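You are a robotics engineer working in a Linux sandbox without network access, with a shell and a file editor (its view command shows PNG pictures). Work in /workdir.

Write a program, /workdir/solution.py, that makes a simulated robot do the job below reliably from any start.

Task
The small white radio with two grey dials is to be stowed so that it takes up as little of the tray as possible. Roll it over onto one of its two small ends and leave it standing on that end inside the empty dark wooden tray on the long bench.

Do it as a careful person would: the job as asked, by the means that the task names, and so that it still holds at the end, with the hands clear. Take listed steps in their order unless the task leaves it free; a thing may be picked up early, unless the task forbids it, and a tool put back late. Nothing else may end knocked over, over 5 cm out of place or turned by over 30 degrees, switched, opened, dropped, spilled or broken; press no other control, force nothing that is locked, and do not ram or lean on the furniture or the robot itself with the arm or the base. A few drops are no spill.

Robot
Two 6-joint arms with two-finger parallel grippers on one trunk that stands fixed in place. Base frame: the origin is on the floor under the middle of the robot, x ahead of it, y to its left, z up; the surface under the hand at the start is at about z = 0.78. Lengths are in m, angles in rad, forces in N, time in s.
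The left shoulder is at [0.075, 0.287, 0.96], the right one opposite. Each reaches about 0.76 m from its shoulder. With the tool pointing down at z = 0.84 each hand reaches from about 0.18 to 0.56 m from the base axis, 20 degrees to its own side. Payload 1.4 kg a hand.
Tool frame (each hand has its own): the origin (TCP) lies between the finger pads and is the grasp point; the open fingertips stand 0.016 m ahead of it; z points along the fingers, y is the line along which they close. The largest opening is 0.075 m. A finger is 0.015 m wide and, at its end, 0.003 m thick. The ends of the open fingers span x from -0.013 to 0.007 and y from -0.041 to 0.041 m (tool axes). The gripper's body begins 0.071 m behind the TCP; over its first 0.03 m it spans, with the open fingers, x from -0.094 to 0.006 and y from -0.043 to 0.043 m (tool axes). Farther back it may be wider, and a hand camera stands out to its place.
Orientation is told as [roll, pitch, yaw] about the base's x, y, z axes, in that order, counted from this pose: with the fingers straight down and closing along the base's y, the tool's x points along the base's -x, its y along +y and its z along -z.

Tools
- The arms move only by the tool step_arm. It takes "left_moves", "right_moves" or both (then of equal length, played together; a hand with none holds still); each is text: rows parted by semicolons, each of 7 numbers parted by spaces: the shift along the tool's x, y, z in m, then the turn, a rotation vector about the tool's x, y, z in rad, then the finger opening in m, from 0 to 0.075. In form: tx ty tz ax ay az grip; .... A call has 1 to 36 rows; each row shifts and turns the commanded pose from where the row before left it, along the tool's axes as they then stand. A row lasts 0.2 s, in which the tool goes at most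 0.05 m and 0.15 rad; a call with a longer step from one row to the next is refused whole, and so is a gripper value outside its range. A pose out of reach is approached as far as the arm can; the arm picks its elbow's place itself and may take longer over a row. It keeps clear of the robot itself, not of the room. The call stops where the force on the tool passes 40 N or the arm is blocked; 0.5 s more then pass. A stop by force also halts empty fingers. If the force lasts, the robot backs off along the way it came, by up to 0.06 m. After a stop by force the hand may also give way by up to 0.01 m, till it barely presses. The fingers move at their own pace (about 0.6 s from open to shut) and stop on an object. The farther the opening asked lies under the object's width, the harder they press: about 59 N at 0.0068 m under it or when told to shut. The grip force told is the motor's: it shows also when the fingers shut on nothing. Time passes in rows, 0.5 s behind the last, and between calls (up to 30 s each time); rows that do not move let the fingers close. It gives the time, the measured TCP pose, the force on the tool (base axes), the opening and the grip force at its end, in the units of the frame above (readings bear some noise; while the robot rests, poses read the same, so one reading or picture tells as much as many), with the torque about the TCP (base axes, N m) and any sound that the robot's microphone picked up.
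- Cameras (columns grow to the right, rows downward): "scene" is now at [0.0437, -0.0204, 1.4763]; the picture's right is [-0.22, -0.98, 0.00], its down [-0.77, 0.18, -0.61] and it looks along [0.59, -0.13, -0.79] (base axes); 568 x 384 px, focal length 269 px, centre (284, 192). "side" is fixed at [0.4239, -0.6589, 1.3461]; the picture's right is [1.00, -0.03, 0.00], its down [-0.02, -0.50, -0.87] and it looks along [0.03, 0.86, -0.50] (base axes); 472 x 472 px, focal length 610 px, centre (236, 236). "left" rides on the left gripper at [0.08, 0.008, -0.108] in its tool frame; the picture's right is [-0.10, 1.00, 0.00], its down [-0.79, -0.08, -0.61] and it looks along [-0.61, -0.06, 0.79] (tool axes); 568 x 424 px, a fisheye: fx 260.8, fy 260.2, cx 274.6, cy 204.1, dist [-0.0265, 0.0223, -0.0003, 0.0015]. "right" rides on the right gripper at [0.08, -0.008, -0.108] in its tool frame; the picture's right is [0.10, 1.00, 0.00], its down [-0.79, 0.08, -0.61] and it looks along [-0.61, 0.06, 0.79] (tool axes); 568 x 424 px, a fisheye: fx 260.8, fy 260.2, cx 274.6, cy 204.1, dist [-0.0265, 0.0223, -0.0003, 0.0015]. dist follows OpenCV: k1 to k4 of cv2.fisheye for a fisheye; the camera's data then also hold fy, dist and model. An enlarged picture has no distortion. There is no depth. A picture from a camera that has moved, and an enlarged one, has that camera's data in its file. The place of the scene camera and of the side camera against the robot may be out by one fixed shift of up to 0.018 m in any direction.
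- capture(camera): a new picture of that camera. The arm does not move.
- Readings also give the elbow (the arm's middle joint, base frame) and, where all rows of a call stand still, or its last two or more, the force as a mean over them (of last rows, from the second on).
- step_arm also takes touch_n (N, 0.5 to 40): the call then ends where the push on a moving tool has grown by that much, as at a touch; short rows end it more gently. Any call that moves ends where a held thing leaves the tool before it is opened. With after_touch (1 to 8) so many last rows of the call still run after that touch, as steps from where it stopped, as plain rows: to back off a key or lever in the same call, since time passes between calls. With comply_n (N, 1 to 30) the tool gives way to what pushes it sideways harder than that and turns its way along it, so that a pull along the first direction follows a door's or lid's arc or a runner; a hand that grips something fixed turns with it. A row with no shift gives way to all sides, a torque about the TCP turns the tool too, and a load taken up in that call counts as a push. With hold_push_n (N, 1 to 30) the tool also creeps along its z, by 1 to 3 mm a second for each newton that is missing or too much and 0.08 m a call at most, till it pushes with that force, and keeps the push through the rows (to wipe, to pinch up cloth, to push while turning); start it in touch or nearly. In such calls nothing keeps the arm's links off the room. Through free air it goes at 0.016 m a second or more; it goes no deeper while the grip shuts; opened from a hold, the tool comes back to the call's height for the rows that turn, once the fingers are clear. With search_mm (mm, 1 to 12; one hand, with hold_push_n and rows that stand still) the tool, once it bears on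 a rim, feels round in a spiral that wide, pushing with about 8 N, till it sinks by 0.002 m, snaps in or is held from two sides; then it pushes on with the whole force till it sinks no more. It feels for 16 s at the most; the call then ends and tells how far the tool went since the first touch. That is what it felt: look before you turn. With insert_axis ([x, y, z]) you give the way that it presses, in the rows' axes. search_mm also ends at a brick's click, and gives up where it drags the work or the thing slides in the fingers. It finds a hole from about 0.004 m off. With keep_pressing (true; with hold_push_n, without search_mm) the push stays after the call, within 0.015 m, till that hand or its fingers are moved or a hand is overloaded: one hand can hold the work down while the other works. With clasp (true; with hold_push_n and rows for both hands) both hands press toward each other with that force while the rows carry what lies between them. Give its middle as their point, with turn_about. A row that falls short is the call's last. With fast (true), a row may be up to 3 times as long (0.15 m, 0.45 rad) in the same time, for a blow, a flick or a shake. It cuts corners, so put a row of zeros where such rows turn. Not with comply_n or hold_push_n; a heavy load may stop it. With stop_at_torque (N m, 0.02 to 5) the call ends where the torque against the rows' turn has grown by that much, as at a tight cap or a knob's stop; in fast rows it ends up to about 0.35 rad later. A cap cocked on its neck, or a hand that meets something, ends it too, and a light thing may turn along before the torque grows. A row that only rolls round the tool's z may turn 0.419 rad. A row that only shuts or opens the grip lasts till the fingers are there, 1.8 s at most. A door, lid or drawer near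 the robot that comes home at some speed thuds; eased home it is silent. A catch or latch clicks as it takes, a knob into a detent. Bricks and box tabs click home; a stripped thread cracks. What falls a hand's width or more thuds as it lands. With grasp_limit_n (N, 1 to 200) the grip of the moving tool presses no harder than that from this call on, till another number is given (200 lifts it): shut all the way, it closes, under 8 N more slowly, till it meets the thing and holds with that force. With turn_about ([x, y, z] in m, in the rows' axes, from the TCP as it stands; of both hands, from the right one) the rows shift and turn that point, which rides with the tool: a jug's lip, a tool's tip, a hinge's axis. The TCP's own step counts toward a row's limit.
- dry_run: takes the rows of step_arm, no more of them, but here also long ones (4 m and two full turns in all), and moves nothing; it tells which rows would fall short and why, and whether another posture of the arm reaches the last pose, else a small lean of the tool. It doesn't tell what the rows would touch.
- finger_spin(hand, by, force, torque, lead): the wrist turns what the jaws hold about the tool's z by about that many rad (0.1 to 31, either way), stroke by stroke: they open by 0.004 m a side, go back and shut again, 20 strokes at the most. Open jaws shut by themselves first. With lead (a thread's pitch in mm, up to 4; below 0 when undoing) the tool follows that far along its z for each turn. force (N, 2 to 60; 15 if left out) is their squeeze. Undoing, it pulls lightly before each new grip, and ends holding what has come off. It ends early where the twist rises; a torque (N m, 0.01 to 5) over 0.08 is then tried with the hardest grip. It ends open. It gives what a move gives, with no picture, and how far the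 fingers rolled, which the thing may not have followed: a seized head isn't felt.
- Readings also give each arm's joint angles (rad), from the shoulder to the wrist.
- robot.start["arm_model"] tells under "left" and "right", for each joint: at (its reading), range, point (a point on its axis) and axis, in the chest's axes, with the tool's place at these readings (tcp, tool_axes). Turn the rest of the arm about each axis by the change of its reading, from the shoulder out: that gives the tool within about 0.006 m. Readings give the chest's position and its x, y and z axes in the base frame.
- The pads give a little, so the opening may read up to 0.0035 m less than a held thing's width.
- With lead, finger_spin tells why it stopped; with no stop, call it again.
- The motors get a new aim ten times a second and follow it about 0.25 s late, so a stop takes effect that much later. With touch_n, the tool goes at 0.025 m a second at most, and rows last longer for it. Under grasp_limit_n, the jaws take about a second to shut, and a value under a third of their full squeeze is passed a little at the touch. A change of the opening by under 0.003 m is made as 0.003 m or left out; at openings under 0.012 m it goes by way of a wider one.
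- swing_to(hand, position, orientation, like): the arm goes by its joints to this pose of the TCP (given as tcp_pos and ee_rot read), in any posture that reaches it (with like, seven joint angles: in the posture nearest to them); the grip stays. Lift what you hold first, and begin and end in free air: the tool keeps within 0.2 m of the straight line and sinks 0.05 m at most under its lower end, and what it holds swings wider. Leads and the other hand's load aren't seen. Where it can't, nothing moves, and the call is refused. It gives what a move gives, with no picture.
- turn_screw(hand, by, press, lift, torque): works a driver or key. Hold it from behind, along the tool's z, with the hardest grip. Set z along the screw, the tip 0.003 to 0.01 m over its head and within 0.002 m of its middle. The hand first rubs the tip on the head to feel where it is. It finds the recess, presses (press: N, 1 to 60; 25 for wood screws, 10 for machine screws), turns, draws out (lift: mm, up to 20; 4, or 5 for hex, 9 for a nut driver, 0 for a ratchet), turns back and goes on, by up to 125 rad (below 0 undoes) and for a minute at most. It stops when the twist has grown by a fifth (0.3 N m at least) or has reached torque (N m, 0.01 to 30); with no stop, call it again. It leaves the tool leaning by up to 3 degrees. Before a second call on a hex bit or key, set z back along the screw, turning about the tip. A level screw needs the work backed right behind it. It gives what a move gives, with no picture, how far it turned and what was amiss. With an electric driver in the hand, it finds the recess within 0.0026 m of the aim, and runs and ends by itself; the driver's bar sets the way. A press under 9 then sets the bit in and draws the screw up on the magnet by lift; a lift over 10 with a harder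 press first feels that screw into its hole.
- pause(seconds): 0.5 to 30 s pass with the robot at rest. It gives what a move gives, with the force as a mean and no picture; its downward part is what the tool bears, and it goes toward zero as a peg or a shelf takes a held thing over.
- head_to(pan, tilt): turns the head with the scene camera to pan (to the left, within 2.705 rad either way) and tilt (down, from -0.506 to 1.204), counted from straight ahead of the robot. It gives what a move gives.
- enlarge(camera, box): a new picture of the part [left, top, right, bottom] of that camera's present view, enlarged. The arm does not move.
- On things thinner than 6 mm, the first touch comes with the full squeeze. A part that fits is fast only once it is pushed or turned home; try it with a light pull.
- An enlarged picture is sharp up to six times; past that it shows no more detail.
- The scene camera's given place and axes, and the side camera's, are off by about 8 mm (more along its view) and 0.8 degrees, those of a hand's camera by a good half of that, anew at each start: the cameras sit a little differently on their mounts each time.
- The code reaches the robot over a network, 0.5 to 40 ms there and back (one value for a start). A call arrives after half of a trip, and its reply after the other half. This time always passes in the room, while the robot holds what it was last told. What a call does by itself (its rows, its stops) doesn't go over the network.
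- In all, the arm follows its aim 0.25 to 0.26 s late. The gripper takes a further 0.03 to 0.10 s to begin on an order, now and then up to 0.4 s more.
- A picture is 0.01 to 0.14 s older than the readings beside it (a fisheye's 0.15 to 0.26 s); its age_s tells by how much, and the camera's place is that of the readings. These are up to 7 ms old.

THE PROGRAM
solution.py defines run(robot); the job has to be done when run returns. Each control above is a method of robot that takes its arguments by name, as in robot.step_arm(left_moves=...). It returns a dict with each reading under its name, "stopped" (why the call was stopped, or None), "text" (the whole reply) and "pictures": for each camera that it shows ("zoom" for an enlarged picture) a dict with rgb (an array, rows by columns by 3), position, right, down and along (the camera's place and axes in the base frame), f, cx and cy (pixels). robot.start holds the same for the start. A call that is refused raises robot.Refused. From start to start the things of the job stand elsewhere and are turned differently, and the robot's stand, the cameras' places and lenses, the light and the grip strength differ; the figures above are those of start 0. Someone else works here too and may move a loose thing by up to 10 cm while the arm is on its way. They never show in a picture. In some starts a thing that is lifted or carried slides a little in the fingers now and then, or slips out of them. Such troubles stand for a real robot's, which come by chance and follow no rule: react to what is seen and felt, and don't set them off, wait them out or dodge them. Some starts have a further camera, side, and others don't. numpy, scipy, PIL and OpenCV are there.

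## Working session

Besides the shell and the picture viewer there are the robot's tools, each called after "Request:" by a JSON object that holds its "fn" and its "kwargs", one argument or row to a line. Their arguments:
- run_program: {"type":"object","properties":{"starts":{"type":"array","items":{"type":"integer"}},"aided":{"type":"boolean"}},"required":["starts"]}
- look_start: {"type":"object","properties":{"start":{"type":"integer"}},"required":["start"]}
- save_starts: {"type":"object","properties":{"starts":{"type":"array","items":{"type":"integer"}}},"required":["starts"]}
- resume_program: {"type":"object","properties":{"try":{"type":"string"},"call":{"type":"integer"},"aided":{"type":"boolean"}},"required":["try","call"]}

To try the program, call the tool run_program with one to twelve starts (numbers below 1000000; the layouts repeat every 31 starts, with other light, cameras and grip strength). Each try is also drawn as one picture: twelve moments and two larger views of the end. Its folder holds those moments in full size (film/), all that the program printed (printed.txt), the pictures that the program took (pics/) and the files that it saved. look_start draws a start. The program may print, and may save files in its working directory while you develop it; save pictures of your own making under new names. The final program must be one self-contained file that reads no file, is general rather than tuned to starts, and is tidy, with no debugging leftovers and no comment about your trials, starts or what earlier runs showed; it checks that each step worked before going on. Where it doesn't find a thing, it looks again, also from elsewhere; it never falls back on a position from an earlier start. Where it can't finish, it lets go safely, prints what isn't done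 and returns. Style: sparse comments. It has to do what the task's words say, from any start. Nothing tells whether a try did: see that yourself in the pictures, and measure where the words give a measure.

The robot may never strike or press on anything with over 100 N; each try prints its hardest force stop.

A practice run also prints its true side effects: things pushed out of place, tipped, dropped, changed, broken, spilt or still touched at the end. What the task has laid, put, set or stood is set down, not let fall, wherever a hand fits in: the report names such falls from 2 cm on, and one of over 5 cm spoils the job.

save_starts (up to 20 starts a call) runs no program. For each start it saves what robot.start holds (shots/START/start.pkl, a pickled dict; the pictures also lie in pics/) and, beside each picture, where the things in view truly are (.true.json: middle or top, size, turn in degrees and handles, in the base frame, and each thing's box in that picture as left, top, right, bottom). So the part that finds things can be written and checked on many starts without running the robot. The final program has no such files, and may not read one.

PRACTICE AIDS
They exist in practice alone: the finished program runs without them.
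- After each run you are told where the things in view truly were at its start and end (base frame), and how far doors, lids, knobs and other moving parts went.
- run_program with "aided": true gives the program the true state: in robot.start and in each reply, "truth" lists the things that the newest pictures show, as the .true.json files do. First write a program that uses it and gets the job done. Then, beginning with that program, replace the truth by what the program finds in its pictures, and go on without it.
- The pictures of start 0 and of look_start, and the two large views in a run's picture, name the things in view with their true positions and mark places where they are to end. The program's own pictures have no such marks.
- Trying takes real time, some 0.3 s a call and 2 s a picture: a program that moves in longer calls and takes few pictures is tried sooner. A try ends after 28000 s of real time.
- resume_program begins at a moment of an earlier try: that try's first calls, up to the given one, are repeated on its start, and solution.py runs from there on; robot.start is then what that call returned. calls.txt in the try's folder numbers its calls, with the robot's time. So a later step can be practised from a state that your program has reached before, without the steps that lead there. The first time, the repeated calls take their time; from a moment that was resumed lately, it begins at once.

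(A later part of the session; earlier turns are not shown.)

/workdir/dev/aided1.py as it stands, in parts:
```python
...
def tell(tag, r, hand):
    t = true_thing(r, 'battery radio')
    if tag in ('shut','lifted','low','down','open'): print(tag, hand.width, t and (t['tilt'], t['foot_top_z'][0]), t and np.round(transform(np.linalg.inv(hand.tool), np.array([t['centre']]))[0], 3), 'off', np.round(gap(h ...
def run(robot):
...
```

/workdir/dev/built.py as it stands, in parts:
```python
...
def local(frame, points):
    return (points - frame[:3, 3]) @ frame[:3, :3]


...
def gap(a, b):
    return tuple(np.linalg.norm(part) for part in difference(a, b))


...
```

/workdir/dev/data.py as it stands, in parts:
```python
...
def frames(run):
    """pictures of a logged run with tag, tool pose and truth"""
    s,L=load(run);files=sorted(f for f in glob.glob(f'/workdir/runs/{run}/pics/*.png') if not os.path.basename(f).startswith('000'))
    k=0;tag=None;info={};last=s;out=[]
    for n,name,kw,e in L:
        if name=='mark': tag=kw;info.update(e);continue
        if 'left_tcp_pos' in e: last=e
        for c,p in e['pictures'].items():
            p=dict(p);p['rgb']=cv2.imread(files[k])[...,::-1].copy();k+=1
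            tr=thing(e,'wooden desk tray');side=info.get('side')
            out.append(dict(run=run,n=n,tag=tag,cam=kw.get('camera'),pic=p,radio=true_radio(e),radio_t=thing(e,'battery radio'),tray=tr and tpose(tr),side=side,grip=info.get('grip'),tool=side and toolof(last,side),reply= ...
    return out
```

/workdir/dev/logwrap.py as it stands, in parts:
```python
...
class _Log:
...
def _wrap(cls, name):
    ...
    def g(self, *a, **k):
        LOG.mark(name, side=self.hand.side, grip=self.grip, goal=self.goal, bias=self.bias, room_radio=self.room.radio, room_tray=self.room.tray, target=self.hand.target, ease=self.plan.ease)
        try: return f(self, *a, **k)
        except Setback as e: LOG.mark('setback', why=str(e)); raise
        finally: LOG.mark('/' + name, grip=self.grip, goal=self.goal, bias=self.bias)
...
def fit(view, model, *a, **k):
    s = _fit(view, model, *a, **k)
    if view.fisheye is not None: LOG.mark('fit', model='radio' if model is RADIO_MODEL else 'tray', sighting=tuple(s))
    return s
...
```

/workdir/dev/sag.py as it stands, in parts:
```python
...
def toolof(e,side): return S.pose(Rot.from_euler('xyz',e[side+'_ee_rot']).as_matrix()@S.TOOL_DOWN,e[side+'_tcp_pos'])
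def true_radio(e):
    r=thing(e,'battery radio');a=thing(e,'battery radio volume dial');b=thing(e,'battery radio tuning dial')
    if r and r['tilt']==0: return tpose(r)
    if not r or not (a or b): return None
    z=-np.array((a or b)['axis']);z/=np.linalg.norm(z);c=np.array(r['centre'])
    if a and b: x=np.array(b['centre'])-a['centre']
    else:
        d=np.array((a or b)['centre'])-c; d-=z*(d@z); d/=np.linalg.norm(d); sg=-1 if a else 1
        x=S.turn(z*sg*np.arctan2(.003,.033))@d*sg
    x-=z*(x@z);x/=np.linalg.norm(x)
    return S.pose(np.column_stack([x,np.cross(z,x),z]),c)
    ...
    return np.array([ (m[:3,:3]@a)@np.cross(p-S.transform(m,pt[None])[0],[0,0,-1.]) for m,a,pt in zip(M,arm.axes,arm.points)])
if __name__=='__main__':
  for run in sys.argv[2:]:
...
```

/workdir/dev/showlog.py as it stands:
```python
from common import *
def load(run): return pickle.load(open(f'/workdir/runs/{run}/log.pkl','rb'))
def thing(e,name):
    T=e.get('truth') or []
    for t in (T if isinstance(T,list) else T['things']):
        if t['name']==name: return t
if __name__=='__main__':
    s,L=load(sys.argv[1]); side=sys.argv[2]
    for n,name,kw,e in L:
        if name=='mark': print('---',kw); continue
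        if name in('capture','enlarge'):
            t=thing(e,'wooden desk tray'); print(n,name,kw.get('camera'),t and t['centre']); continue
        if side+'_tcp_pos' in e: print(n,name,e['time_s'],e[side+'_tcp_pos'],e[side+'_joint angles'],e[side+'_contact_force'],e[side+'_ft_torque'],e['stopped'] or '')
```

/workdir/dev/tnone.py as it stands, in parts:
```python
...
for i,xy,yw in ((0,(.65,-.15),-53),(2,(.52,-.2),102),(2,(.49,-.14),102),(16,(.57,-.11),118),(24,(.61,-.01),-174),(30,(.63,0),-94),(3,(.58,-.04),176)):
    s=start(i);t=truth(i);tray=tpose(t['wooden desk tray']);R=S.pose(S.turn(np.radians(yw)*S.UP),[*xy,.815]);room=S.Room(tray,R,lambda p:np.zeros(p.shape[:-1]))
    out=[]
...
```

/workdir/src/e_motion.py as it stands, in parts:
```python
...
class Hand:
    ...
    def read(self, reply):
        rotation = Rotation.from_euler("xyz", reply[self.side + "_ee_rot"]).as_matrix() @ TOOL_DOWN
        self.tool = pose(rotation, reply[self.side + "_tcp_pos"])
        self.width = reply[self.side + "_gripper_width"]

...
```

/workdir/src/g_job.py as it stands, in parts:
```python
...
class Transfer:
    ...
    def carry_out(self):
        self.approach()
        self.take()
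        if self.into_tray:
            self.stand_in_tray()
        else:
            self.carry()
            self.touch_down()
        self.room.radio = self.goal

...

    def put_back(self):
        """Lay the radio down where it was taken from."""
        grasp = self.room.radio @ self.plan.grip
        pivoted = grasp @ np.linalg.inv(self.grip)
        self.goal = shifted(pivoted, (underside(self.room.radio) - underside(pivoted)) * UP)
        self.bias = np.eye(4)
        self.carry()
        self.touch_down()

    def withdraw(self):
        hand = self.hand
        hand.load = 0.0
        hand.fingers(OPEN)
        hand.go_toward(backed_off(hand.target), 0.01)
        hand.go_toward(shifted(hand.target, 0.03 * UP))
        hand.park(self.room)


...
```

```bash
cd /workdir/dev; cat > rep.py <<'EOF'
from sag import *
r3=lambda a:np.round(a,3).tolist()
def report(run,full=False):
    s,L=load(run);side=None;last=s;grip=None;print('==',run);R0=None
    for n,name,kw,e in L:
        if name!='mark':
            if 'left_tcp_pos' in e: last=e
            if e.get('stopped'): print('  ',n,'STOP',e['stopped'][:70],'width',e[side+'_gripper_width'])
            if name=='capture' and side and kw['camera']==side:
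                R=true_radio(e);t=thing(e,'battery radio');T=toolof(last,side)
                if t and full: print('      ',n,'true radio',t['centre'],'tilt',t['tilt'],'foot',t['foot_top_z'][0],'in tool',r3(S.local(T,np.array(t['centre']))),'w',last[side+'_gripper_width'])
            if name=='capture' and kw['camera']=='scene':
                t=thing(e,'battery radio');tr=thing(e,'wooden desk tray')
                if t: print('  ',n,'true radio',t['centre'],'yaw',t['yaw'],'tilt',t['tilt'],'tray',tr and tr['centre'][:2])
            continue
        if kw=='/survey': print('  ',n,'survey radio',r3(e['room_radio'][:3,3]),'up',np.round(e['room_radio'][2,:3],2),'tray',r3(e['room_tray'][:2,3]))
        elif kw=='approach':
            side=e['side'];g=e['grip'];G=e['room_radio']@g;P=e['goal']@g
            print('  ',n,'plan',side,'lean',round(np.degrees(np.arccos(-G[2,2]))),'off',r3(g[0,3]),'ease',round(e['ease'],2),'goal',r3(e['goal'][:3,3]),'cam up',P[2,0]>0)
        elif kw=='setback': print('  ',n,'SETBACK',e['why'][:60])
        elif kw=='fit' and full: print('      ',n,'fit',e['model'],np.round(e['sighting'][1],2),np.round(e['sighting'][2],2),r3(e['sighting'][0][:3,3]))
        elif kw in('/sight_grip',) and full: print('      ',n,'grip',r3(np.linalg.inv(e['grip'])[:3,3]),'lean',round(np.degrees(np.arcsin(abs(e['grip'][0,2])))))
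        elif kw in('/sight_tray','/sight_radio') and full: print('      ',n,kw,'bias rot',np.round(np.degrees(Rot.from_matrix(e['bias'][:3,:3]).as_rotvec()),1),'goal',r3(e['goal'][:3,3]))
        elif kw in('take','carry','touch_down','put_back','withdraw') and full: print('    ',n,kw,'t',last['time_s'],'off',r3(S.gap(e['target'],toolof(last,side))))
if __name__=='__main__':
    for r in sys.argv[1:]:
        if r!='-f': report(r,'-f' in sys.argv)
EOF
python rep.py -f 008_start6 008_start8; python rep.py -f 008_start7 | head -50
```

```text
== 008_start6
   4 true radio [0.523, -0.153, 0.815] yaw 153.0 tilt 0 tray [0.446, 0.078]
   5 survey radio [0.526, -0.151, 0.815] up [ 0. -0.  1.] tray [0.449, 0.081]
   5 plan right lean 30 off 0.01 ease 0.8 goal [0.479, 0.033, 0.859] cam up True
       7 true radio [0.523, -0.153, 0.815] tilt 0 foot 0.78 in tool [0.014, -0.002, 0.128] w 0.075
       7 fit radio [0.95 1.   1.  ] [0.94 0.96 0.95] [0.529, -0.138, 0.825]
       7 /sight_radio bias rot [-0.5 -3.7  1.9] goal [0.479, 0.033, 0.859]
       10 true radio [0.523, -0.153, 0.815] tilt 0 foot 0.78 in tool [-0.001, -0.015, 0.102] w 0.075
       10 fit radio [0.94 1.   1.  ] [0.94 0.96 0.89] [0.526, -0.146, 0.83]
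       10 /sight_radio bias rot [-0.3 -3.4  1.8] goal [0.479, 0.033, 0.859]
       13 true radio [0.523, -0.153, 0.815] tilt 0 foot 0.78 in tool [-0.001, -0.006, 0.06] w 0.075
       13 fit radio [0.95 1.   1.  ] [0.94 0.67 0.74] [0.523, -0.149, 0.826]
       13 /sight_radio bias rot [-0.7 -3.2  1.5] goal [0.479, 0.033, 0.859]
       16 true radio [0.523, -0.153, 0.815] tilt 0 foot 0.78 in tool [-0.005, -0.003, 0.018] w 0.075
       16 fit radio [0.88 0.58 1.  ] [0.85 0.46 0.71] [0.52, -0.15, 0.821]
       16 /sight_radio bias rot [-0.7 -1.9  1.2] goal [0.479, 0.033, 0.859]
     16 take t 16.2 off [0.003, 0.006]
       21 true radio [0.516, -0.158, 0.899] tilt 2 foot 0.862 in tool [-0.003, -0.007, 0.019] w 0.0598
       21 fit radio [0.9  0.38 1.  ] [0.71 0.36 0.75] [0.514, -0.154, 0.91]
       21 fit radio [0.91 0.   1.  ] [0.71 0.   0.77] [0.515, -0.154, 0.906]
       21 fit radio [1.   0.   0.75] [0.7  0.   0.21] [0.515, -0.155, 0.896]
       21 fit radio [0.9  0.38 1.  ] [0.71 0.36 0.75] [0.514, -0.154, 0.91]
       21 fit radio [1.   0.   0.62] [0.67 0.   0.12] [0.515, -0.154, 0.889]
       21 grip [-0.006, -0.005, 0.008] lean 30
     21 carry t 21.2 off [0.002, 0.003]
       23 true radio [0.482, 0.014, 0.937] tilt 87 foot 0.86 in tool [-0.011, 0.008, 0.031] w 0.0598
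       23 fit radio [0.91 0.38 1.  ] [0.77 0.22 0.19] [0.473, 0.032, 0.953]
       23 grip [-0.006, -0.004, 0.008] lean 30
       23 fit tray [0.37] [0.34] [0.455, 0.119, 0.797]
       23 /sight_tray bias rot [ 0.5 -2.2  2.4] goal [0.479, 0.033, 0.859]
       27 true radio [0.499, 0.054, 0.859] tilt 91 foot 0.784 in tool [-0.013, 0.008, 0.033] w 0.0598
       27 fit radio [0.91 0.42 1.  ] [0.73 0.27 0.18] [0.486, 0.074, 0.877]
       27 grip [-0.006, -0.004, 0.007] lean 29
       27 fit tray [0.46] [0.46] [0.436, 0.096, 0.822]
       27 /sight_tray bias rot [ 2.1 -3.2  2. ] goal [0.479, 0.033, 0.859]
     27 touch_down t 30.9 off [0.008, 0.026]
       32 true radio [0.478, 0.026, 0.86] tilt 91 foot 0.784 in tool [-0.01, 0.01, 0.031] w 0.0598
       32 fit radio [0.91 0.42 1.  ] [0.74 0.33 0.23] [0.467, 0.047, 0.875]
       32 grip [-0.006, -0.004, 0.007] lean 29
       32 fit tray [0.41] [0.41] [0.436, 0.099, 0.823]
       32 /sight_tray bias rot [ 1.2 -2.5  1.5] goal [0.479, 0.033, 0.859]
     32 withdraw t 36.0 off [0.002, 0.013]
   38 true radio [0.514, -0.002, 0.859] yaw -91.0 tilt 90 tray [0.446, 0.077]
   44 true radio [0.514, -0.002, 0.859] yaw -91.0 tilt 90 tray [0.446, 0.077]
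   45 survey radio [0.517, 0.001, 0.859] up [1. 0. 0.] tray [0.45, 0.081]
== 008_start8
   4 true radio [0.518, -0.075, 0.815] yaw 109.0 tilt 0 tray [0.36, 0.172]
   5 survey radio [0.525, -0.081, 0.815] up [0. 0. 1.] tray [0.368, 0.167]
   5 plan left lean 30 off 0.04 ease 0.3 goal [0.49, -0.08, 0.815] cam up False
       7 true radio [0.518, -0.075, 0.815] tilt 0 foot 0.78 in tool [-0.006, -0.005, 0.142] w 0.0752
       7 fit radio [0.94 1.   1.  ] [0.9  0.96 0.98] [0.514, -0.072, 0.814]
       7 /sight_radio bias rot [ 1.4  0.4 -4.9] goal [0.49, -0.08, 0.815]
       10 true radio [0.518, -0.075, 0.815] tilt 0 foot 0.78 in tool [-0.037, 0.003, 0.109] w 0.0752
       10 fit radio [0.94 1.   1.  ] [0.8  1.   0.86] [0.519, -0.06, 0.814]
       10 /sight_radio bias rot [ 2.   1.3 -3.1] goal [0.49, -0.08, 0.815]
       14 true radio [0.518, -0.075, 0.815] tilt 0 foot 0.78 in tool [-0.044, -0.006, 0.068] w 0.0752
       14 fit radio [0.94 0.71 1.  ] [0.73 0.23 0.79] [0.517, -0.064, 0.816]
       14 /sight_radio bias rot [ 2.1  1.3 -3.5] goal [0.49, -0.08, 0.815]
       18 true radio [0.518, -0.075, 0.815] tilt 0 foot 0.78 in tool [-0.043, -0.003, 0.029] w 0.0752
       18 fit radio [0.92 0.38 1.  ] [0.65 0.08 0.92] [0.521, -0.066, 0.817]
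       18 /sight_radio bias rot [ 2.2  0.8 -3.3] goal [0.49, -0.08, 0.815]
     18 take t 22.7 off [0.001, 0.003]
   21 STOP stopped in row 5 (left hand): the held thing left the tool; the comman width 0.0
   21 SETBACK the left arm stopped: stopped in row 5 (left hand): the held
     21 withdraw t 26.7 off [0.0, 0.0]
   27 true radio [0.522, -0.072, 0.815] yaw 111.0 tilt 0 tray [0.36, 0.172]
   28 survey radio [0.528, -0.078, 0.815] up [-0. -0.  1.] tray [0.368, 0.167]
   28 plan left lean 30 off 0.04 ease 0.41 goal [0.368, 0.167, 0.859] cam up True
       30 true radio [0.522, -0.072, 0.815] tilt 0 foot 0.78 in tool [-0.008, -0.004, 0.143] w 0.0752
       30 fit radio [0.91 1.   1.  ] [0.86 0.96 0.95] [0.518, -0.067, 0.813]
       30 /sight_radio bias rot [ 1.4  0.9 -4.5] goal [0.368, 0.167, 0.859]
       33 true radio [0.522, -0.072, 0.815] tilt 0 foot 0.78 in tool [-0.041, 0.004, 0.108] w 0.0752
       33 fit radio [0.94 1.   1.  ] [0.79 1.   0.83] [0.522, -0.058, 0.813]
       33 /sight_radio bias rot [ 2.1  1.5 -3.2] goal [0.368, 0.167, 0.859]
       36 true radio [0.522, -0.072, 0.815] tilt 0 foot 0.78 in tool [-0.046, -0.004, 0.068] w 0.0752
       36 fit radio [0.94 0.71 1.  ] [0.76 0.33 0.79] [0.521, -0.061, 0.815]
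       36 /sight_radio bias rot [ 2.1  1.4 -3.4] goal [0.368, 0.167, 0.859]
       39 true radio [0.522, -0.072, 0.815] tilt 0 foot 0.78 in tool [-0.042, -0.003, 0.029] w 0.0752
       39 fit radio [0.92 0.38 1.  ] [0.55 0.12 1.  ] [0.525, -0.064, 0.817]
       39 /sight_radio bias rot [ 2.4  0.9 -3.2] goal [0.368, 0.167, 0.859]
     39 take t 48.3 off [0.001, 0.004]
   43 STOP stopped in row 1 (left hand): the held thing left the tool; the comman width 0.0
   43 SETBACK the left arm stopped: stopped in row 1 (left hand): the held
     43 withdraw t 54.2 off [0.0, 0.0]
   48 true radio [0.549, -0.082, 0.815] yaw 112.0 tilt 0 tray [0.36, 0.172]
   49 survey radio [0.555, -0.088, 0.815] up [0. 0. 1.] tray [0.368, 0.167]
== 008_start7
   4 true radio [0.548, -0.125, 0.815] yaw -46.0 tilt 0 tray [0.4, 0.1]
   5 survey radio [0.562, -0.123, 0.815] up [-0.  0.  1.] tray [0.417, 0.103]
   5 plan right lean 30 off -0.04 ease 0.67 goal [0.441, 0.078, 0.859] cam up True
       7 true radio [0.548, -0.125, 0.815] tilt 0 foot 0.78 in tool [-0.004, -0.013, 0.141] w 0.075
       7 fit radio [0.94 1.   1.  ] [0.84 1.   0.96] [0.553, -0.118, 0.812]
       7 /sight_radio bias rot [1.4 0.4 0.5] goal [0.441, 0.078, 0.859]
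       11 true radio [0.548, -0.125, 0.815] tilt 0 foot 0.78 in tool [-0.037, -0.007, 0.106] w 0.075
       11 fit radio [0.94 1.   1.  ] [0.71 0.8  0.69] [0.552, -0.122, 0.815]
       11 /sight_radio bias rot [1.6 0.9 0.6] goal [0.441, 0.078, 0.859]
       14 true radio [0.548, -0.125, 0.815] tilt 0 foot 0.78 in tool [-0.032, -0.005, 0.062] w 0.075
       14 fit radio [0.95 1.   0.71] [0.74 0.75 0.25] [0.555, -0.128, 0.814]
       14 /sight_radio bias rot [1.2 1.2 0.7] goal [0.441, 0.078, 0.859]
       17 true radio [0.548, -0.125, 0.815] tilt 0 foot 0.78 in tool [-0.027, -0.003, 0.019] w 0.075
       17 fit radio [0.92 1.   0.42] [0.56 0.91 0.25] [0.556, -0.127, 0.816]
       17 /sight_radio bias rot [ 0.5 -0.1  1.9] goal [0.441, 0.078, 0.859]
     17 take t 18.1 off [0.001, 0.004]
       22 true radio [0.551, -0.125, 0.903] tilt 1 foot 0.867 in tool [-0.027, -0.001, 0.021] w 0.0601
       22 fit radio [0.92 1.   0.54] [0.69 1.   0.5 ] [0.555, -0.124, 0.905]
       22 fit radio [1.   0.62 0.  ] [0.66 0.17 0.  ] [0.555, -0.123, 0.885]
       22 fit radio [1.   0.75 0.21] [0.69 0.5  0.17] [0.555, -0.124, 0.896]
       22 fit radio [0.91 1.   0.25] [0.72 0.96 0.25] [0.555, -0.124, 0.899]
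       22 fit radio [0.91 1.   0.25] [0.73 1.   0.25] [0.556, -0.124, 0.9]
       22 grip [-0.03, 0.003, 0.021] lean 31
     22 carry t 23.1 off [0.002, 0.01]
       24 true radio [0.439, 0.076, 0.946] tilt 91 foot 0.87 in tool [-0.026, -0.001, 0.021] w 0.0601
       24 fit radio [0.92 1.   0.54] [0.78 0.41 0.39] [0.435, 0.072, 0.942]
       24 grip [-0.03, 0.004, 0.021] lean 30
       24 fit tray [0.17] [0.17] [0.397, 0.106, 0.792]
       24 fit tray [0.18] [0.18] [0.398, 0.106, 0.791]
   24 SETBACK the tray is not to be seen under the hand
       24 /sight_tray bias rot [0. 0. 0.] goal [0.441, 0.078, 0.859]
   24 SETBACK the tray is not to be seen under the hand
     24 put_back t 30.6 off [0.003, 0.009]
     24 carry t 30.6 off [0.003, 0.009]
     25 touch_down t 37.9 off [0.005, 0.01]
     29 withdraw t 45.1 off [0.002, 0.014]
   35 true radio [0.555, -0.117, 0.815] yaw -47.0 tilt 0 tray [0.4, 0.1]
   36 survey radio [0.569, -0.116, 0.815] up [0. 0. 1.] tray [0.417, 0.103]
   36 plan right lean 40 off -0.04 ease 0.19 goal [0.57, -0.12, 0.815] cam up False
       38 true radio [0.555, -0.117, 0.815] tilt 0 foot 0.78 in tool [0.005, -0.016, 0.142] w 0.0748
       38 fit radio [0.95 1.   1.  ] [0.7  0.9  0.67] [0.562, -0.115, 0.814]
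       38 /sight_radio bias rot [1.  0.6 0.5] goal [0.57, -0.12, 0.815]
       41 true radio [0.555, -0.117, 0.815] tilt 0 foot 0.78 in tool [-0.028, -0.005, 0.108] w 0.0748
       41 fit radio [0.78 1.   0.67] [0.62 0.71 0.08] [0.56, -0.115, 0.814]
       41 /sight_radio bias rot [1.7 1.1 0.9] goal [0.57, -0.12, 0.815]
       43 true radio [0.555, -0.117, 0.815] tilt 0 foot 0.78 in tool [-0.024, -0.006, 0.068] w 0.0748
       43 fit radio [0.72 1.   0.46] [0.57 0.58 0.04] [0.562, -0.118, 0.815]
       43 /sight_radio bias rot [1.6 1.1 0.5] goal [0.57, -0.12, 0.815]
       46 true radio [0.555, -0.117, 0.815] tilt 0 foot 0.78 in tool [-0.024, -0.003, 0.024] w 0.0748
```

View /workdir/runs/008_start8/film.png

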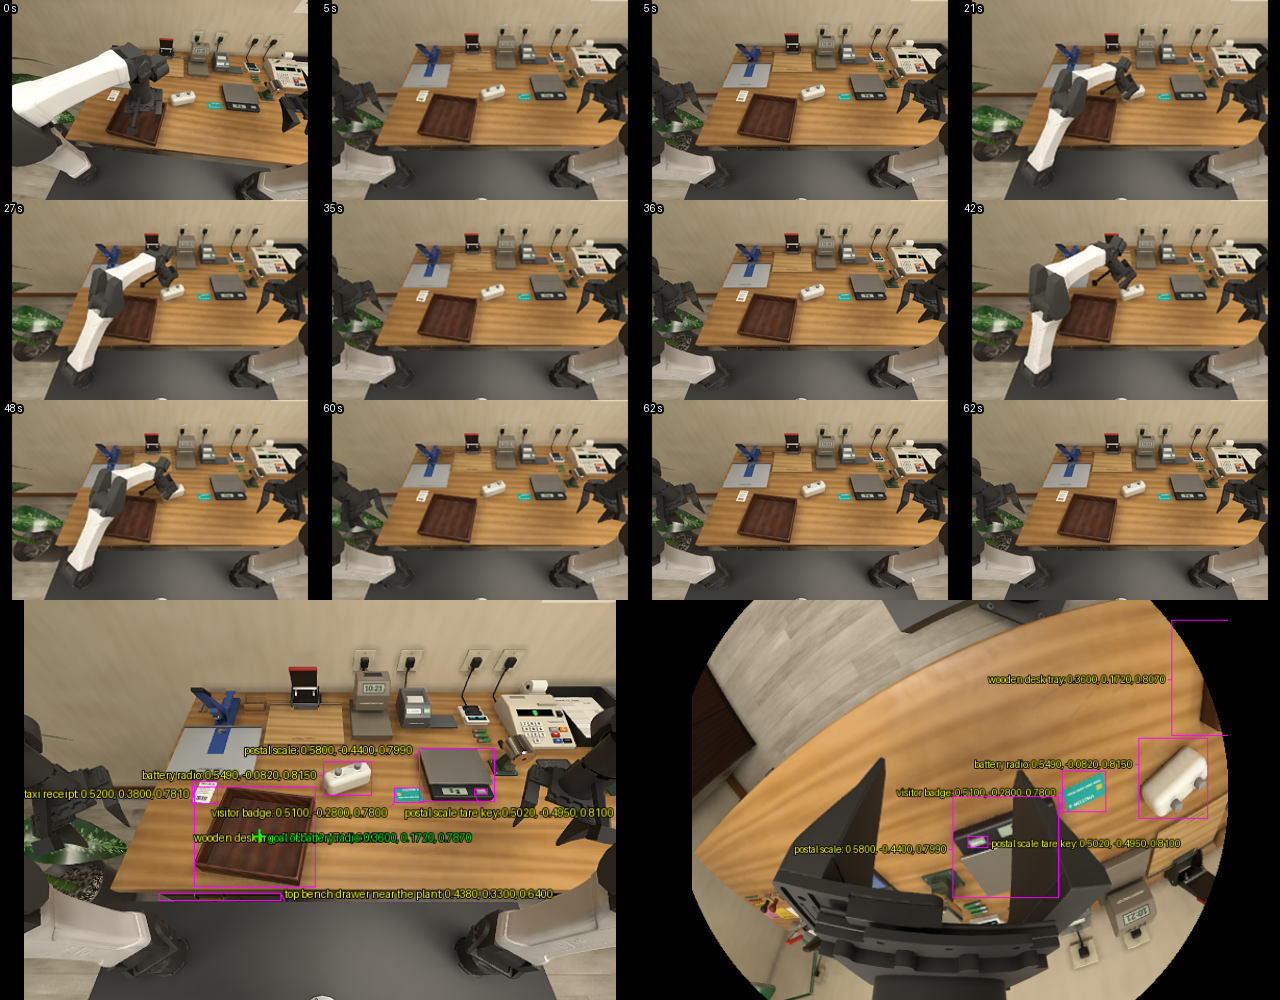

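```bash
cd /workdir/dev; python - <<'EOF'
from sag import *
for run,side,ns in (('008_start8','left',[*range(18,24),*range(39,45)]),('008_start7','right',range(17,23)),('008_start6','right',[18,19,20,*range(28,37)])):
    s,L=load(run);print(run)
    for n,name,kw,e in L:
        if name=='step_arm' and n in ns:
            print(n,len(kw[side+'_moves'].split(';')),e['time_s'],e[side+'_tcp_pos'],e[side+'_gripper_width'],e[side+'_grip_force'],e[side+'_contact_force'],[l for l in e['text'].split('\n') if 'sound' in l.lower() or 'heard' in l.lower()])
            if e['stopped'] and n==21: print(e['text'])
EOF
cat ../runs/008_start6/calls.txt | cut -c1-110 | tail -14; ls ../runs/008_start6/pics ../runs/008_start6/film
```

```text
008_start8
19 3 24.2 [0.5067, -0.0246, 0.8201] 0.0596 53.2 [-2.8, 2.5, 0.5] []
20 3 25.3 [0.507, -0.0244, 0.8221] 0.0596 53.0 [-7.5, 4.9, -6.1] []
21 5 26.7 [0.518, -0.0331, 0.8872] 0.0 40.6 [0.6, -0.6, 1.0] []
time_s: 26.7
left_tcp_pos: [0.518, -0.0331, 0.8872]
left_ee_rot: [0.021, -0.519, -1.306]
left_contact_force: [0.6, -0.6, 1.0]
left_ft_torque: [-0.02, -0.07, -0.03]
left_gripper_width: 0.0
left_grip_force: 40.6
left_joint angles: [0.581, 1.059, 0.0, 0.627, 1.038, 1.253, -0.651]
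left_elbow: [0.269, 0.1633, 1.0889]
right_tcp_pos: [0.2635, -0.427, 1.0093]
right_ee_rot: [-0.007, 0.012, -0.55]
right_contact_force: [0.3, 0.1, -0.3]
right_ft_torque: [0.0, -0.01, 0.02]
right_gripper_width: 0.0752
right_grip_force: 0.2
right_joint angles: [-0.553, 0.061, 0.0, 1.649, 1.445, 1.578, -0.003]
right_elbow: [0.091, -0.3193, 1.2239]
left joints allow a turn about the tool's z of: [1.396, -0.524]
chest position: [-0.0, 0.0001, 0.96]
chest axes: [[1.0, 0.0, 0.0], [0.0, 1.0, 0.0], [0.0, 0.0, 1.0]]
head pan, tilt: [-0.002, 0.979]
stopped in row 5 (left hand): the held thing left the tool; the commanded pose is now the measured one
22 3 28.4 [0.5165, -0.032, 0.8858] 0.0752 0.0 [3.4, -1.8, 0.4] []
23 9 30.8 [0.5024, 0.0065, 0.9485] 0.0752 0.1 [0.9, -1.1, -2.5] []
40 3 49.7 [0.5105, -0.023, 0.8219] 0.0596 53.0 [-5.8, 4.3, 0.2] []
41 4 51.0 [0.5103, -0.0215, 0.8238] 0.0596 53.2 [-0.6, 0.0, -5.2] []
42 5 52.5 [0.5098, -0.0232, 0.916] 0.0596 52.7 [-2.1, 2.1, -3.2] []
43 1 54.2 [0.5226, -0.0376, 0.9329] 0.0 41.2 [3.2, -2.6, 1.6] ['heard: thud']
44 3 55.7 [0.5206, -0.0363, 0.9286] 0.0752 0.1 [1.6, -2.1, -0.3] []
008_start7
18 3 19.5 [0.5271, -0.1004, 0.8188] 0.0601 50.9 [2.9, 3.0, 1.7] []
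19 4 20.9 [0.5274, -0.1002, 0.8259] 0.0601 50.6 [-4.7, -1.8, -5.7] []
20 5 22.4 [0.5269, -0.0993, 0.9056] 0.0601 50.7 [-4.6, -3.0, -6.8] []
21 1 23.1 [0.5272, -0.1006, 0.9084] 0.0601 50.6 [-4.3, -3.6, -6.3] []
008_start6
18 4 18.9 [0.5129, -0.1446, 0.8305] 0.0598 57.8 [2.7, 1.5, -6.4] []
19 5 20.4 [0.5086, -0.1445, 0.9088] 0.0598 58.0 [0.7, 0.7, -7.5] []
20 1 21.2 [0.5076, -0.1457, 0.9133] 0.0598 58.3 [-2.9, -1.7, -7.2] []
28 7 33.0 [0.4623, 0.0434, 0.8864] 0.0598 57.9 [-1.5, -6.7, -2.1] []
29 5 34.5 [0.4616, 0.0448, 0.8839] 0.0598 58.4 [0.8, -0.3, -0.2] []
30 1 35.2 [0.462, 0.0443, 0.8842] 0.0598 58.5 [0.4, 0.7, -1.5] []
31 1 36.0 [0.4618, 0.0446, 0.8839] 0.0598 57.5 [0.2, -3.1, 0.9] []
33 3 37.4 [0.4615, 0.0448, 0.884] 0.0748 0.0 [1.5, 1.5, 0.2] []
34 9 39.7 [0.3949, 0.0761, 0.928] 0.0748 0.1 [0.3, -4.3, 0.3] []
35 2 40.6 [0.3946, 0.0756, 0.9451] 0.0748 0.1 [0.3, -0.7, -1.8] []
36 26 46.4 [0.2658, -0.4257, 1.0089] 0.0748 0.1 [5.4, -1.2, 2.7] []
32 36.0 s capture
33 37.4 s step_arm
34 39.7 s step_arm
35 40.6 s step_arm
36 46.4 s step_arm
37 47.4 s head_to
38 47.4 s capture
39 48.1 s enlarge
40 48.9 s enlarge
41 49.5 s enlarge
42 50.3 s enlarge
43 52.3 s head_to
44 52.3 s capture
45 53.2 s enlarge
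../runs/008_start6/film:
00_0s.png
01_5s.png
02_10s.png
03_15s.png
04_21s.png
05_28s.png
06_33s.png
07_40s.png
08_46s.png
09_47s.png
10_52s.png
11_53s.png

../runs/008_start6/pics:
000_left.json
000_left.png
000_right.json
000_right.png
000_scene.json
000_scene.png
000_side.json
000_side.png
004_scene.json
004_scene.png
005_zoom.json
005_zoom.png
008_right.json
008_right.png
011_right.json
011_right.png
014_right.json
014_right.png
018_right.json
018_right.png
024_right.json
024_right.png
027_right.json
027_right.png
031_right.json
031_right.png
037_right.json
037_right.png
045_scene.json
045_scene.png
046_zoom.json
046_zoom.png
047_zoom.json
047_zoom.png
048_zoom.json
048_zoom.png
049_zoom.json
049_zoom.png
051_scene.json
051_scene.png
052_zoom.json
052_zoom.png
```

View /workdir/runs/008_start6/film.png

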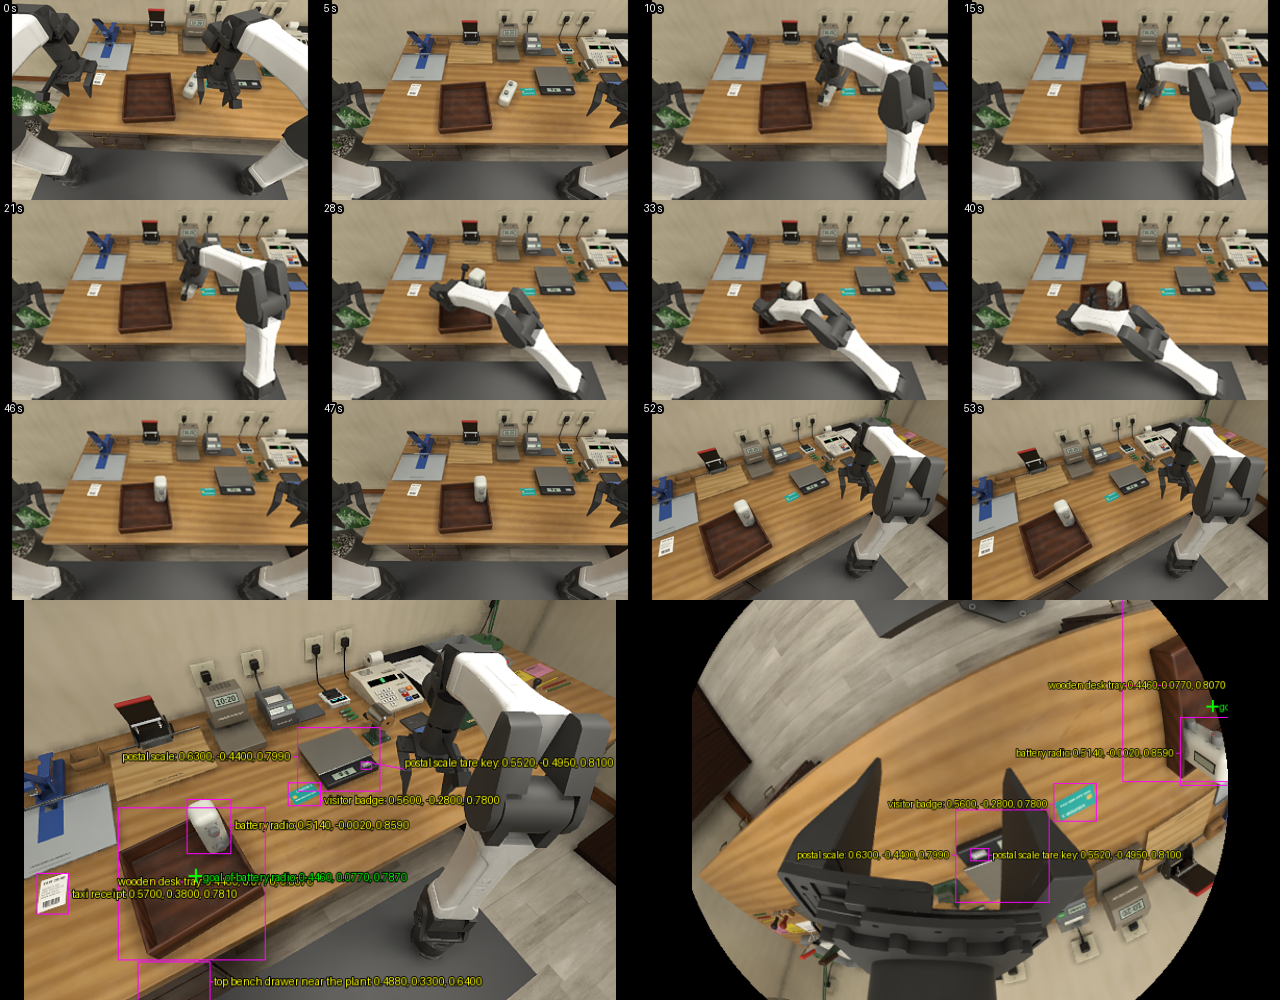

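```bash
cd /workdir/dev; cat > mkreplay.py <<'EOF'
from sag import *
run,side,a,b=sys.argv[1],sys.argv[2],int(sys.argv[3]),int(sys.argv[4]);split=len(sys.argv)>5
s,L=load(run);calls=[]
for n,name,kw,e in L:
    if name=='step_arm' and a<=n<=b:
        rows=kw[side+'_moves'].split(';')
        calls+= [(n,r) for r in rows] if split else [(n,';'.join(rows))]
open('../solution.py','w').write(f'''
def run(robot):
    for n, rows in {calls!r}:
        r = robot.step_arm({side}_moves=rows)
        c = robot.capture(camera="{side}")
        t = [t for t in c['truth'] if t['name'] == 'battery radio']
        print(n, r['time_s'], r['{side}_tcp_pos'], r['{side}_gripper_width'], r['{side}_grip_force'], t and (t[0]['centre'], t[0]['yaw'], t[0]['tilt'], t[0]['foot_top_z'][0]), r['stopped'])
''')
EOF
python mkreplay.py 008_start8 left 41 43 split
```

```text
(no output)
```

Request:
{"fn": "resume_program", "kwargs": {
  "try": "008_start8",
  "call": 40,
  "aided": true
}}

```text
start 8: the program ran to its end; ended at 57 s after 20 calls; force stops 0; side effects: radio is still touched; picture: runs/009_start8/film.png
truly, at the start (base frame, m): battery radio middle [0.518, -0.075, 0.815], turned 109.0 degrees; wooden desk tray middle [0.36, 0.172, 0.807], turned 172.0 degrees; postal scale tare key middle [0.502, -0.495, 0.81], slid to -0.0 (shut 0.0, open 0.002); battery radio tuning dial middle [0.51, -0.043, 0.858], turned to 0.0 degrees (shut 0.0, open 270.0); battery radio volume dial middle [0.532, -0.105, 0.858], turned to 0.0 degrees (shut 0.0, open 240.0); visitor badge middle [0.51, -0.28, 0.78], turned -87.0 degrees; postal scale middle [0.58, -0.44, 0.799], turned -90.0 degrees
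truly, at the end (base frame, m): battery radio middle [0.527, -0.08, 0.909], turned 111.0 degrees; wooden desk tray middle [0.36, 0.172, 0.807], turned 172.0 degrees; battery radio tuning dial middle [0.516, -0.048, 0.952], turned to 0.1 degrees (shut 0.0, open 270.0); battery radio volume dial middle [0.54, -0.109, 0.953], turned to -0.0 degrees (shut 0.0, open 240.0); visitor badge middle [0.51, -0.28, 0.78], turned -87.0 degrees; postal scale tare key middle [0.502, -0.495, 0.81], slid to -0.0 (shut 0.0, open 0.002); postal scale middle [0.58, -0.44, 0.799], turned -90.0 degrees; two-hole punch middle [0.89, 0.065, 0.816], turned -90.0 degrees; received time stamp middle [0.865, -0.19, 0.855], turned -90.0 degrees; taxi receipt middle [0.52, 0.38, 0.781], its own corners [[0.48, 0.412, 0.78], [0.475, 0.356, 0.78], [0.56, 0.348, 0.78], [0.565, 0.405, 0.78]], 100% lying open
truly, parts that move: postal scale tare key slides from 0 (shut) to 2 (open) mm: -0 at the start, -0 to -0 on the way, -0 at the end; battery radio tuning dial turns from 0 (shut) to 270 (open) degrees: 0 at the start, 0 to 0.1 on the way, 0.1 at the end; battery radio volume dial turns from 0 (shut) to 240 (open) degrees: 0 at the start, 0 to 0 on the way, -0 at the end; top bench drawer near the plant slides from 0 (shut) to 390 (open) mm: 0 at the start, 0 to 0 on the way, 0 at the end
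41 50.4 [0.5107, -0.0228, 0.8222] 0.0596 52.4 ([0.522, -0.072, 0.815], 111.0, 0, 0.78) None
41 51.1 [0.5109, -0.0231, 0.8227] 0.0596 52.8 ([0.522, -0.072, 0.815], 111.0, 0, 0.78) None
41 51.9 [0.511, -0.0224, 0.8233] 0.0596 53.2 ([0.521, -0.072, 0.815], 111.0, 0, 0.78) None
41 52.8 [0.5102, -0.0219, 0.824] 0.0596 52.9 ([0.52, -0.071, 0.816], 111.0, 1, 0.78) None
42 53.6 [0.5077, -0.0204, 0.8357] 0.0596 53.0 ([0.518, -0.069, 0.826], 111.0, 2, 0.788) None
42 54.3 [0.5093, -0.0214, 0.8513] 0.0596 53.2 ([0.519, -0.07, 0.84], 111.0, 2, 0.803) None
42 55.0 [0.511, -0.0213, 0.8677] 0.0596 52.6 ([0.52, -0.07, 0.857], 111.0, 2, 0.82) None
42 55.8 [0.5099, -0.0225, 0.8893] 0.0596 52.5 ([0.527, -0.076, 0.894], 111.0, 1, 0.858) None
42 56.5 [0.5066, -0.0206, 0.8954] 0.0596 53.0 ([0.531, -0.079, 0.916], 111.0, 2, 0.878) None
43 57.3 [0.5141, -0.029, 0.9116] 0.0596 52.9 ([0.527, -0.08, 0.909], 111.0, 2, 0.872) None
```

```bash
cd /workdir/dev; python mkreplay.py 008_start8 left 41 43
```

```text
(no output)
```

Request:
{"fn": "resume_program", "kwargs": {
  "try": "008_start8",
  "call": 40,
  "aided": true
}}

```text
start 8: the program ran to its end; ended at 53 s after 6 calls; force stops 0; side effects: radio is still touched; picture: runs/010_start8/film.png
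truly, at the start (base frame, m): battery radio middle [0.518, -0.075, 0.815], turned 109.0 degrees; wooden desk tray middle [0.36, 0.172, 0.807], turned 172.0 degrees; postal scale tare key middle [0.502, -0.495, 0.81], slid to -0.0 (shut 0.0, open 0.002); battery radio tuning dial middle [0.51, -0.043, 0.858], turned to 0.0 degrees (shut 0.0, open 270.0); battery radio volume dial middle [0.532, -0.105, 0.858], turned to 0.0 degrees (shut 0.0, open 240.0); visitor badge middle [0.51, -0.28, 0.78], turned -87.0 degrees; postal scale middle [0.58, -0.44, 0.799], turned -90.0 degrees
truly, at the end (base frame, m): battery radio middle [0.535, -0.086, 0.924], turned 111.0 degrees; wooden desk tray middle [0.36, 0.172, 0.807], turned 172.0 degrees; battery radio tuning dial middle [0.523, -0.053, 0.966], turned to 0.1 degrees (shut 0.0, open 270.0); battery radio volume dial middle [0.547, -0.114, 0.969], turned to 0.0 degrees (shut 0.0, open 240.0); visitor badge middle [0.51, -0.28, 0.78], turned -87.0 degrees; postal scale tare key middle [0.502, -0.495, 0.81], slid to -0.0 (shut 0.0, open 0.002); postal scale middle [0.58, -0.44, 0.799], turned -90.0 degrees; two-hole punch middle [0.89, 0.065, 0.816], turned -90.0 degrees; received time stamp middle [0.865, -0.19, 0.855], turned -90.0 degrees; taxi receipt middle [0.52, 0.38, 0.781], its own corners [[0.48, 0.412, 0.78], [0.475, 0.356, 0.78], [0.56, 0.348, 0.78], [0.565, 0.405, 0.78]], 100% lying open
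truly, parts that move: postal scale tare key slides from 0 (shut) to 2 (open) mm: -0 at the start, -0 to -0 on the way, -0 at the end; battery radio tuning dial turns from 0 (shut) to 270 (open) degrees: 0 at the start, 0 to 0.1 on the way, 0.1 at the end; battery radio volume dial turns from 0 (shut) to 240 (open) degrees: 0 at the start, 0 to 0 on the way, 0 at the end; top bench drawer near the plant slides from 0 (shut) to 390 (open) mm: 0 at the start, 0 to 0 on the way, 0 at the end
41 51.0 [0.5105, -0.0218, 0.824] 0.0596 53.4 ([0.52, -0.071, 0.816], 111.0, 0, 0.78) None
42 52.6 [0.5075, -0.0218, 0.9116] 0.0596 53.1 ([0.534, -0.082, 0.934], 111.0, 4, 0.894) None
43 53.4 [0.5079, -0.0251, 0.894] 0.0596 52.9 ([0.535, -0.086, 0.924], 111.0, 4, 0.883) None
```

```bash
cd /workdir/dev; python mkreplay.py 008_start8 left 41 42; cat >> ../solution.py <<'EOF'
    import time
    for k in range(16):
        c = robot.enlarge(camera='scene', box=[250,150,330,210]) if k < 0 else robot.capture(camera='scene')
        t = [t for t in c['truth'] if t['name'] == 'battery radio']
        print(c.get('time_s'), c.get('left_tcp_pos'), t and t[0]['centre'])
        time.sleep(0.15)
EOF
```

```text
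(no output)
```

Request:
{"fn": "resume_program", "kwargs": {
  "try": "008_start8",
  "call": 40,
  "aided": true
}}

```text
start 8: the program ran to its end; ended at 55 s after 20 calls; force stops 0; side effects: radio is still touched; picture: runs/011_start8/film.png
truly, at the start (base frame, m): battery radio middle [0.518, -0.075, 0.815], turned 109.0 degrees; wooden desk tray middle [0.36, 0.172, 0.807], turned 172.0 degrees; postal scale tare key middle [0.502, -0.495, 0.81], slid to -0.0 (shut 0.0, open 0.002); battery radio tuning dial middle [0.51, -0.043, 0.858], turned to 0.0 degrees (shut 0.0, open 270.0); battery radio volume dial middle [0.532, -0.105, 0.858], turned to 0.0 degrees (shut 0.0, open 240.0); visitor badge middle [0.51, -0.28, 0.78], turned -87.0 degrees; postal scale middle [0.58, -0.44, 0.799], turned -90.0 degrees
truly, at the end (base frame, m): battery radio middle [0.514, -0.069, 0.881], turned 111.0 degrees; wooden desk tray middle [0.36, 0.172, 0.807], turned 172.0 degrees; battery radio tuning dial middle [0.506, -0.039, 0.926], turned to 0.1 degrees (shut 0.0, open 270.0); battery radio volume dial middle [0.53, -0.1, 0.923], turned to 0.0 degrees (shut 0.0, open 240.0); visitor badge middle [0.51, -0.28, 0.78], turned -87.0 degrees; postal scale tare key middle [0.502, -0.495, 0.81], slid to -0.0 (shut 0.0, open 0.002); postal scale middle [0.58, -0.44, 0.799], turned -90.0 degrees; taxi receipt middle [0.52, 0.38, 0.781], its own corners [[0.48, 0.412, 0.78], [0.475, 0.356, 0.78], [0.56, 0.348, 0.78], [0.565, 0.405, 0.78]], 100% lying open; two-hole punch middle [0.89, 0.065, 0.816], turned -90.0 degrees; top bench drawer near the plant middle [0.438, 0.33, 0.64], slid to 0.0 (shut 0.0, open 0.39); received time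 stamp middle [0.865, -0.19, 0.855], turned -90.0 degrees
truly, parts that move: postal scale tare key slides from 0 (shut) to 2 (open) mm: -0 at the start, -0 to -0 on the way, -0 at the end; battery radio tuning dial turns from 0 (shut) to 270 (open) degrees: 0 at the start, 0 to 0.1 on the way, 0.1 at the end; battery radio volume dial turns from 0 (shut) to 240 (open) degrees: 0 at the start, 0 to 0 on the way, 0 at the end; top bench drawer near the plant slides from 0 (shut) to 390 (open) mm: 0 at the start, 0 to 0 on the way, 0 at the end
41 51.0 [0.5105, -0.0218, 0.824] 0.0596 53.4 ([0.52, -0.071, 0.816], 111.0, 0, 0.78) None
42 52.6 [0.5075, -0.0218, 0.9116] 0.0596 53.1 ([0.534, -0.082, 0.934], 111.0, 4, 0.894) None
None None [0.534, -0.082, 0.934]
None None [0.534, -0.082, 0.934]
None None [0.534, -0.082, 0.931]
None None [0.534, -0.082, 0.929]
None None [0.533, -0.081, 0.923]
None None [0.53, -0.079, 0.917]
None None [0.528, -0.078, 0.911]
None None [0.525, -0.076, 0.905]
None None [0.523, -0.074, 0.899]
None None [0.52, -0.073, 0.893]
None None [0.517, -0.071, 0.887]
None None [0.514, -0.069, 0.882]
None None [0.514, -0.068, 0.881]
None None [0.514, -0.069, 0.881]
None None [0.514, -0.069, 0.881]
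None None [0.514, -0.069, 0.881]
```

```bash
cd /workdir/dev; python mkreplay.py 008_start6 right 33 34 split
```

```text
(no output)
```

Request:
{"fn": "resume_program", "kwargs": {
  "try": "008_start6",
  "call": 32,
  "aided": true
}}

```text
start 6: the program ran to its end; ended at 45 s after 24 calls; force stops 0; side effects: none; picture: runs/012_start6/film.png
truly, at the start (base frame, m): battery radio middle [0.523, -0.153, 0.815], turned 153.0 degrees; wooden desk tray middle [0.446, 0.078, 0.807], turned 96.0 degrees; battery radio tuning dial middle [0.495, -0.135, 0.858], turned to 0.0 degrees (shut 0.0, open 270.0); battery radio volume dial middle [0.554, -0.165, 0.858], turned to 0.0 degrees (shut 0.0, open 240.0); taxi receipt middle [0.57, 0.38, 0.781], its own corners [[0.53, 0.412, 0.78], [0.525, 0.356, 0.78], [0.61, 0.348, 0.78], [0.615, 0.405, 0.78]], 100% lying open; visitor badge middle [0.56, -0.28, 0.78], turned -87.0 degrees; top bench drawer near the plant middle [0.488, 0.33, 0.64], slid to 0.0 (shut 0.0, open 0.39)
truly, at the end (base frame, m): battery radio middle [0.479, 0.026, 0.859], turned -141.0 degrees; wooden desk tray middle [0.446, 0.078, 0.807], turned 96.0 degrees; battery radio tuning dial middle [0.44, 0.045, 0.892], turned to 0.0 degrees (shut 0.0, open 270.0); battery radio volume dial middle [0.44, 0.045, 0.826], turned to 0.0 degrees (shut 0.0, open 240.0); taxi receipt middle [0.57, 0.38, 0.781], its own corners [[0.53, 0.412, 0.78], [0.525, 0.356, 0.78], [0.61, 0.348, 0.78], [0.615, 0.405, 0.78]], 100% lying open; top bench drawer near the plant middle [0.488, 0.33, 0.64], slid to 0.0 (shut 0.0, open 0.39); visitor badge middle [0.56, -0.28, 0.78], turned -87.0 degrees
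truly, parts that move: battery radio tuning dial turns from 0 (shut) to 270 (open) degrees: 0 at the start, 0 to 0 on the way, 0 at the end; battery radio volume dial turns from 0 (shut) to 240 (open) degrees: 0 at the start, 0 to 0 on the way, 0 at the end; top bench drawer near the plant slides from 0 (shut) to 390 (open) mm: 0 at the start, 0 to 0 on the way, 0 at the end; postal scale tare key slides from 0 (shut) to 2 (open) mm: -0 at the start, -0 to -0 on the way, -0 at the end; label printer print key slides from 0 (shut) to 2 (open) mm: -0 at the start, -0 to -0 on the way, -0 at the end
33 36.9 [0.4616, 0.0448, 0.8841] 0.0748 0.0 ([0.479, 0.026, 0.859], -141.0, 90, 0.784) None
33 37.6 [0.4616, 0.0448, 0.884] 0.0748 0.0 ([0.479, 0.026, 0.859], -141.0, 90, 0.784) None
33 38.4 [0.4616, 0.0448, 0.884] 0.0748 0.0 ([0.479, 0.026, 0.859], -141.0, 90, 0.784) None
34 39.2 [0.4533, 0.0457, 0.8836] 0.0748 0.0 ([0.479, 0.026, 0.859], -141.0, 90, 0.784) None
34 40.0 [0.4457, 0.0501, 0.8877] 0.0748 0.2 ([0.479, 0.026, 0.859], -141.0, 90, 0.784) None
34 40.7 [0.4388, 0.0539, 0.8924] 0.0748 0.0 ([0.479, 0.026, 0.859], -141.0, 90, 0.784) None
34 41.4 [0.4313, 0.058, 0.8974] 0.0748 0.0 ([0.479, 0.026, 0.859], -141.0, 90, 0.784) None
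34 42.2 [0.4237, 0.0613, 0.9018] 0.0748 0.0 ([0.479, 0.026, 0.859], -141.0, 90, 0.784) None
34 42.9 [0.4171, 0.065, 0.9087] 0.0748 0.1 ([0.479, 0.026, 0.859], -141.0, 90, 0.784) None
34 43.6 [0.4093, 0.0691, 0.9161] 0.0748 0.1 ([0.479, 0.026, 0.859], -141.0, 90, 0.784) None
34 44.4 [0.4012, 0.0722, 0.9215] 0.0748 0.0 ([0.479, 0.026, 0.859], -141.0, 90, 0.784) None
34 45.1 [0.3942, 0.0763, 0.9272] 0.0748 0.0 ([0.479, 0.026, 0.859], -141.0, 90, 0.784) None
```

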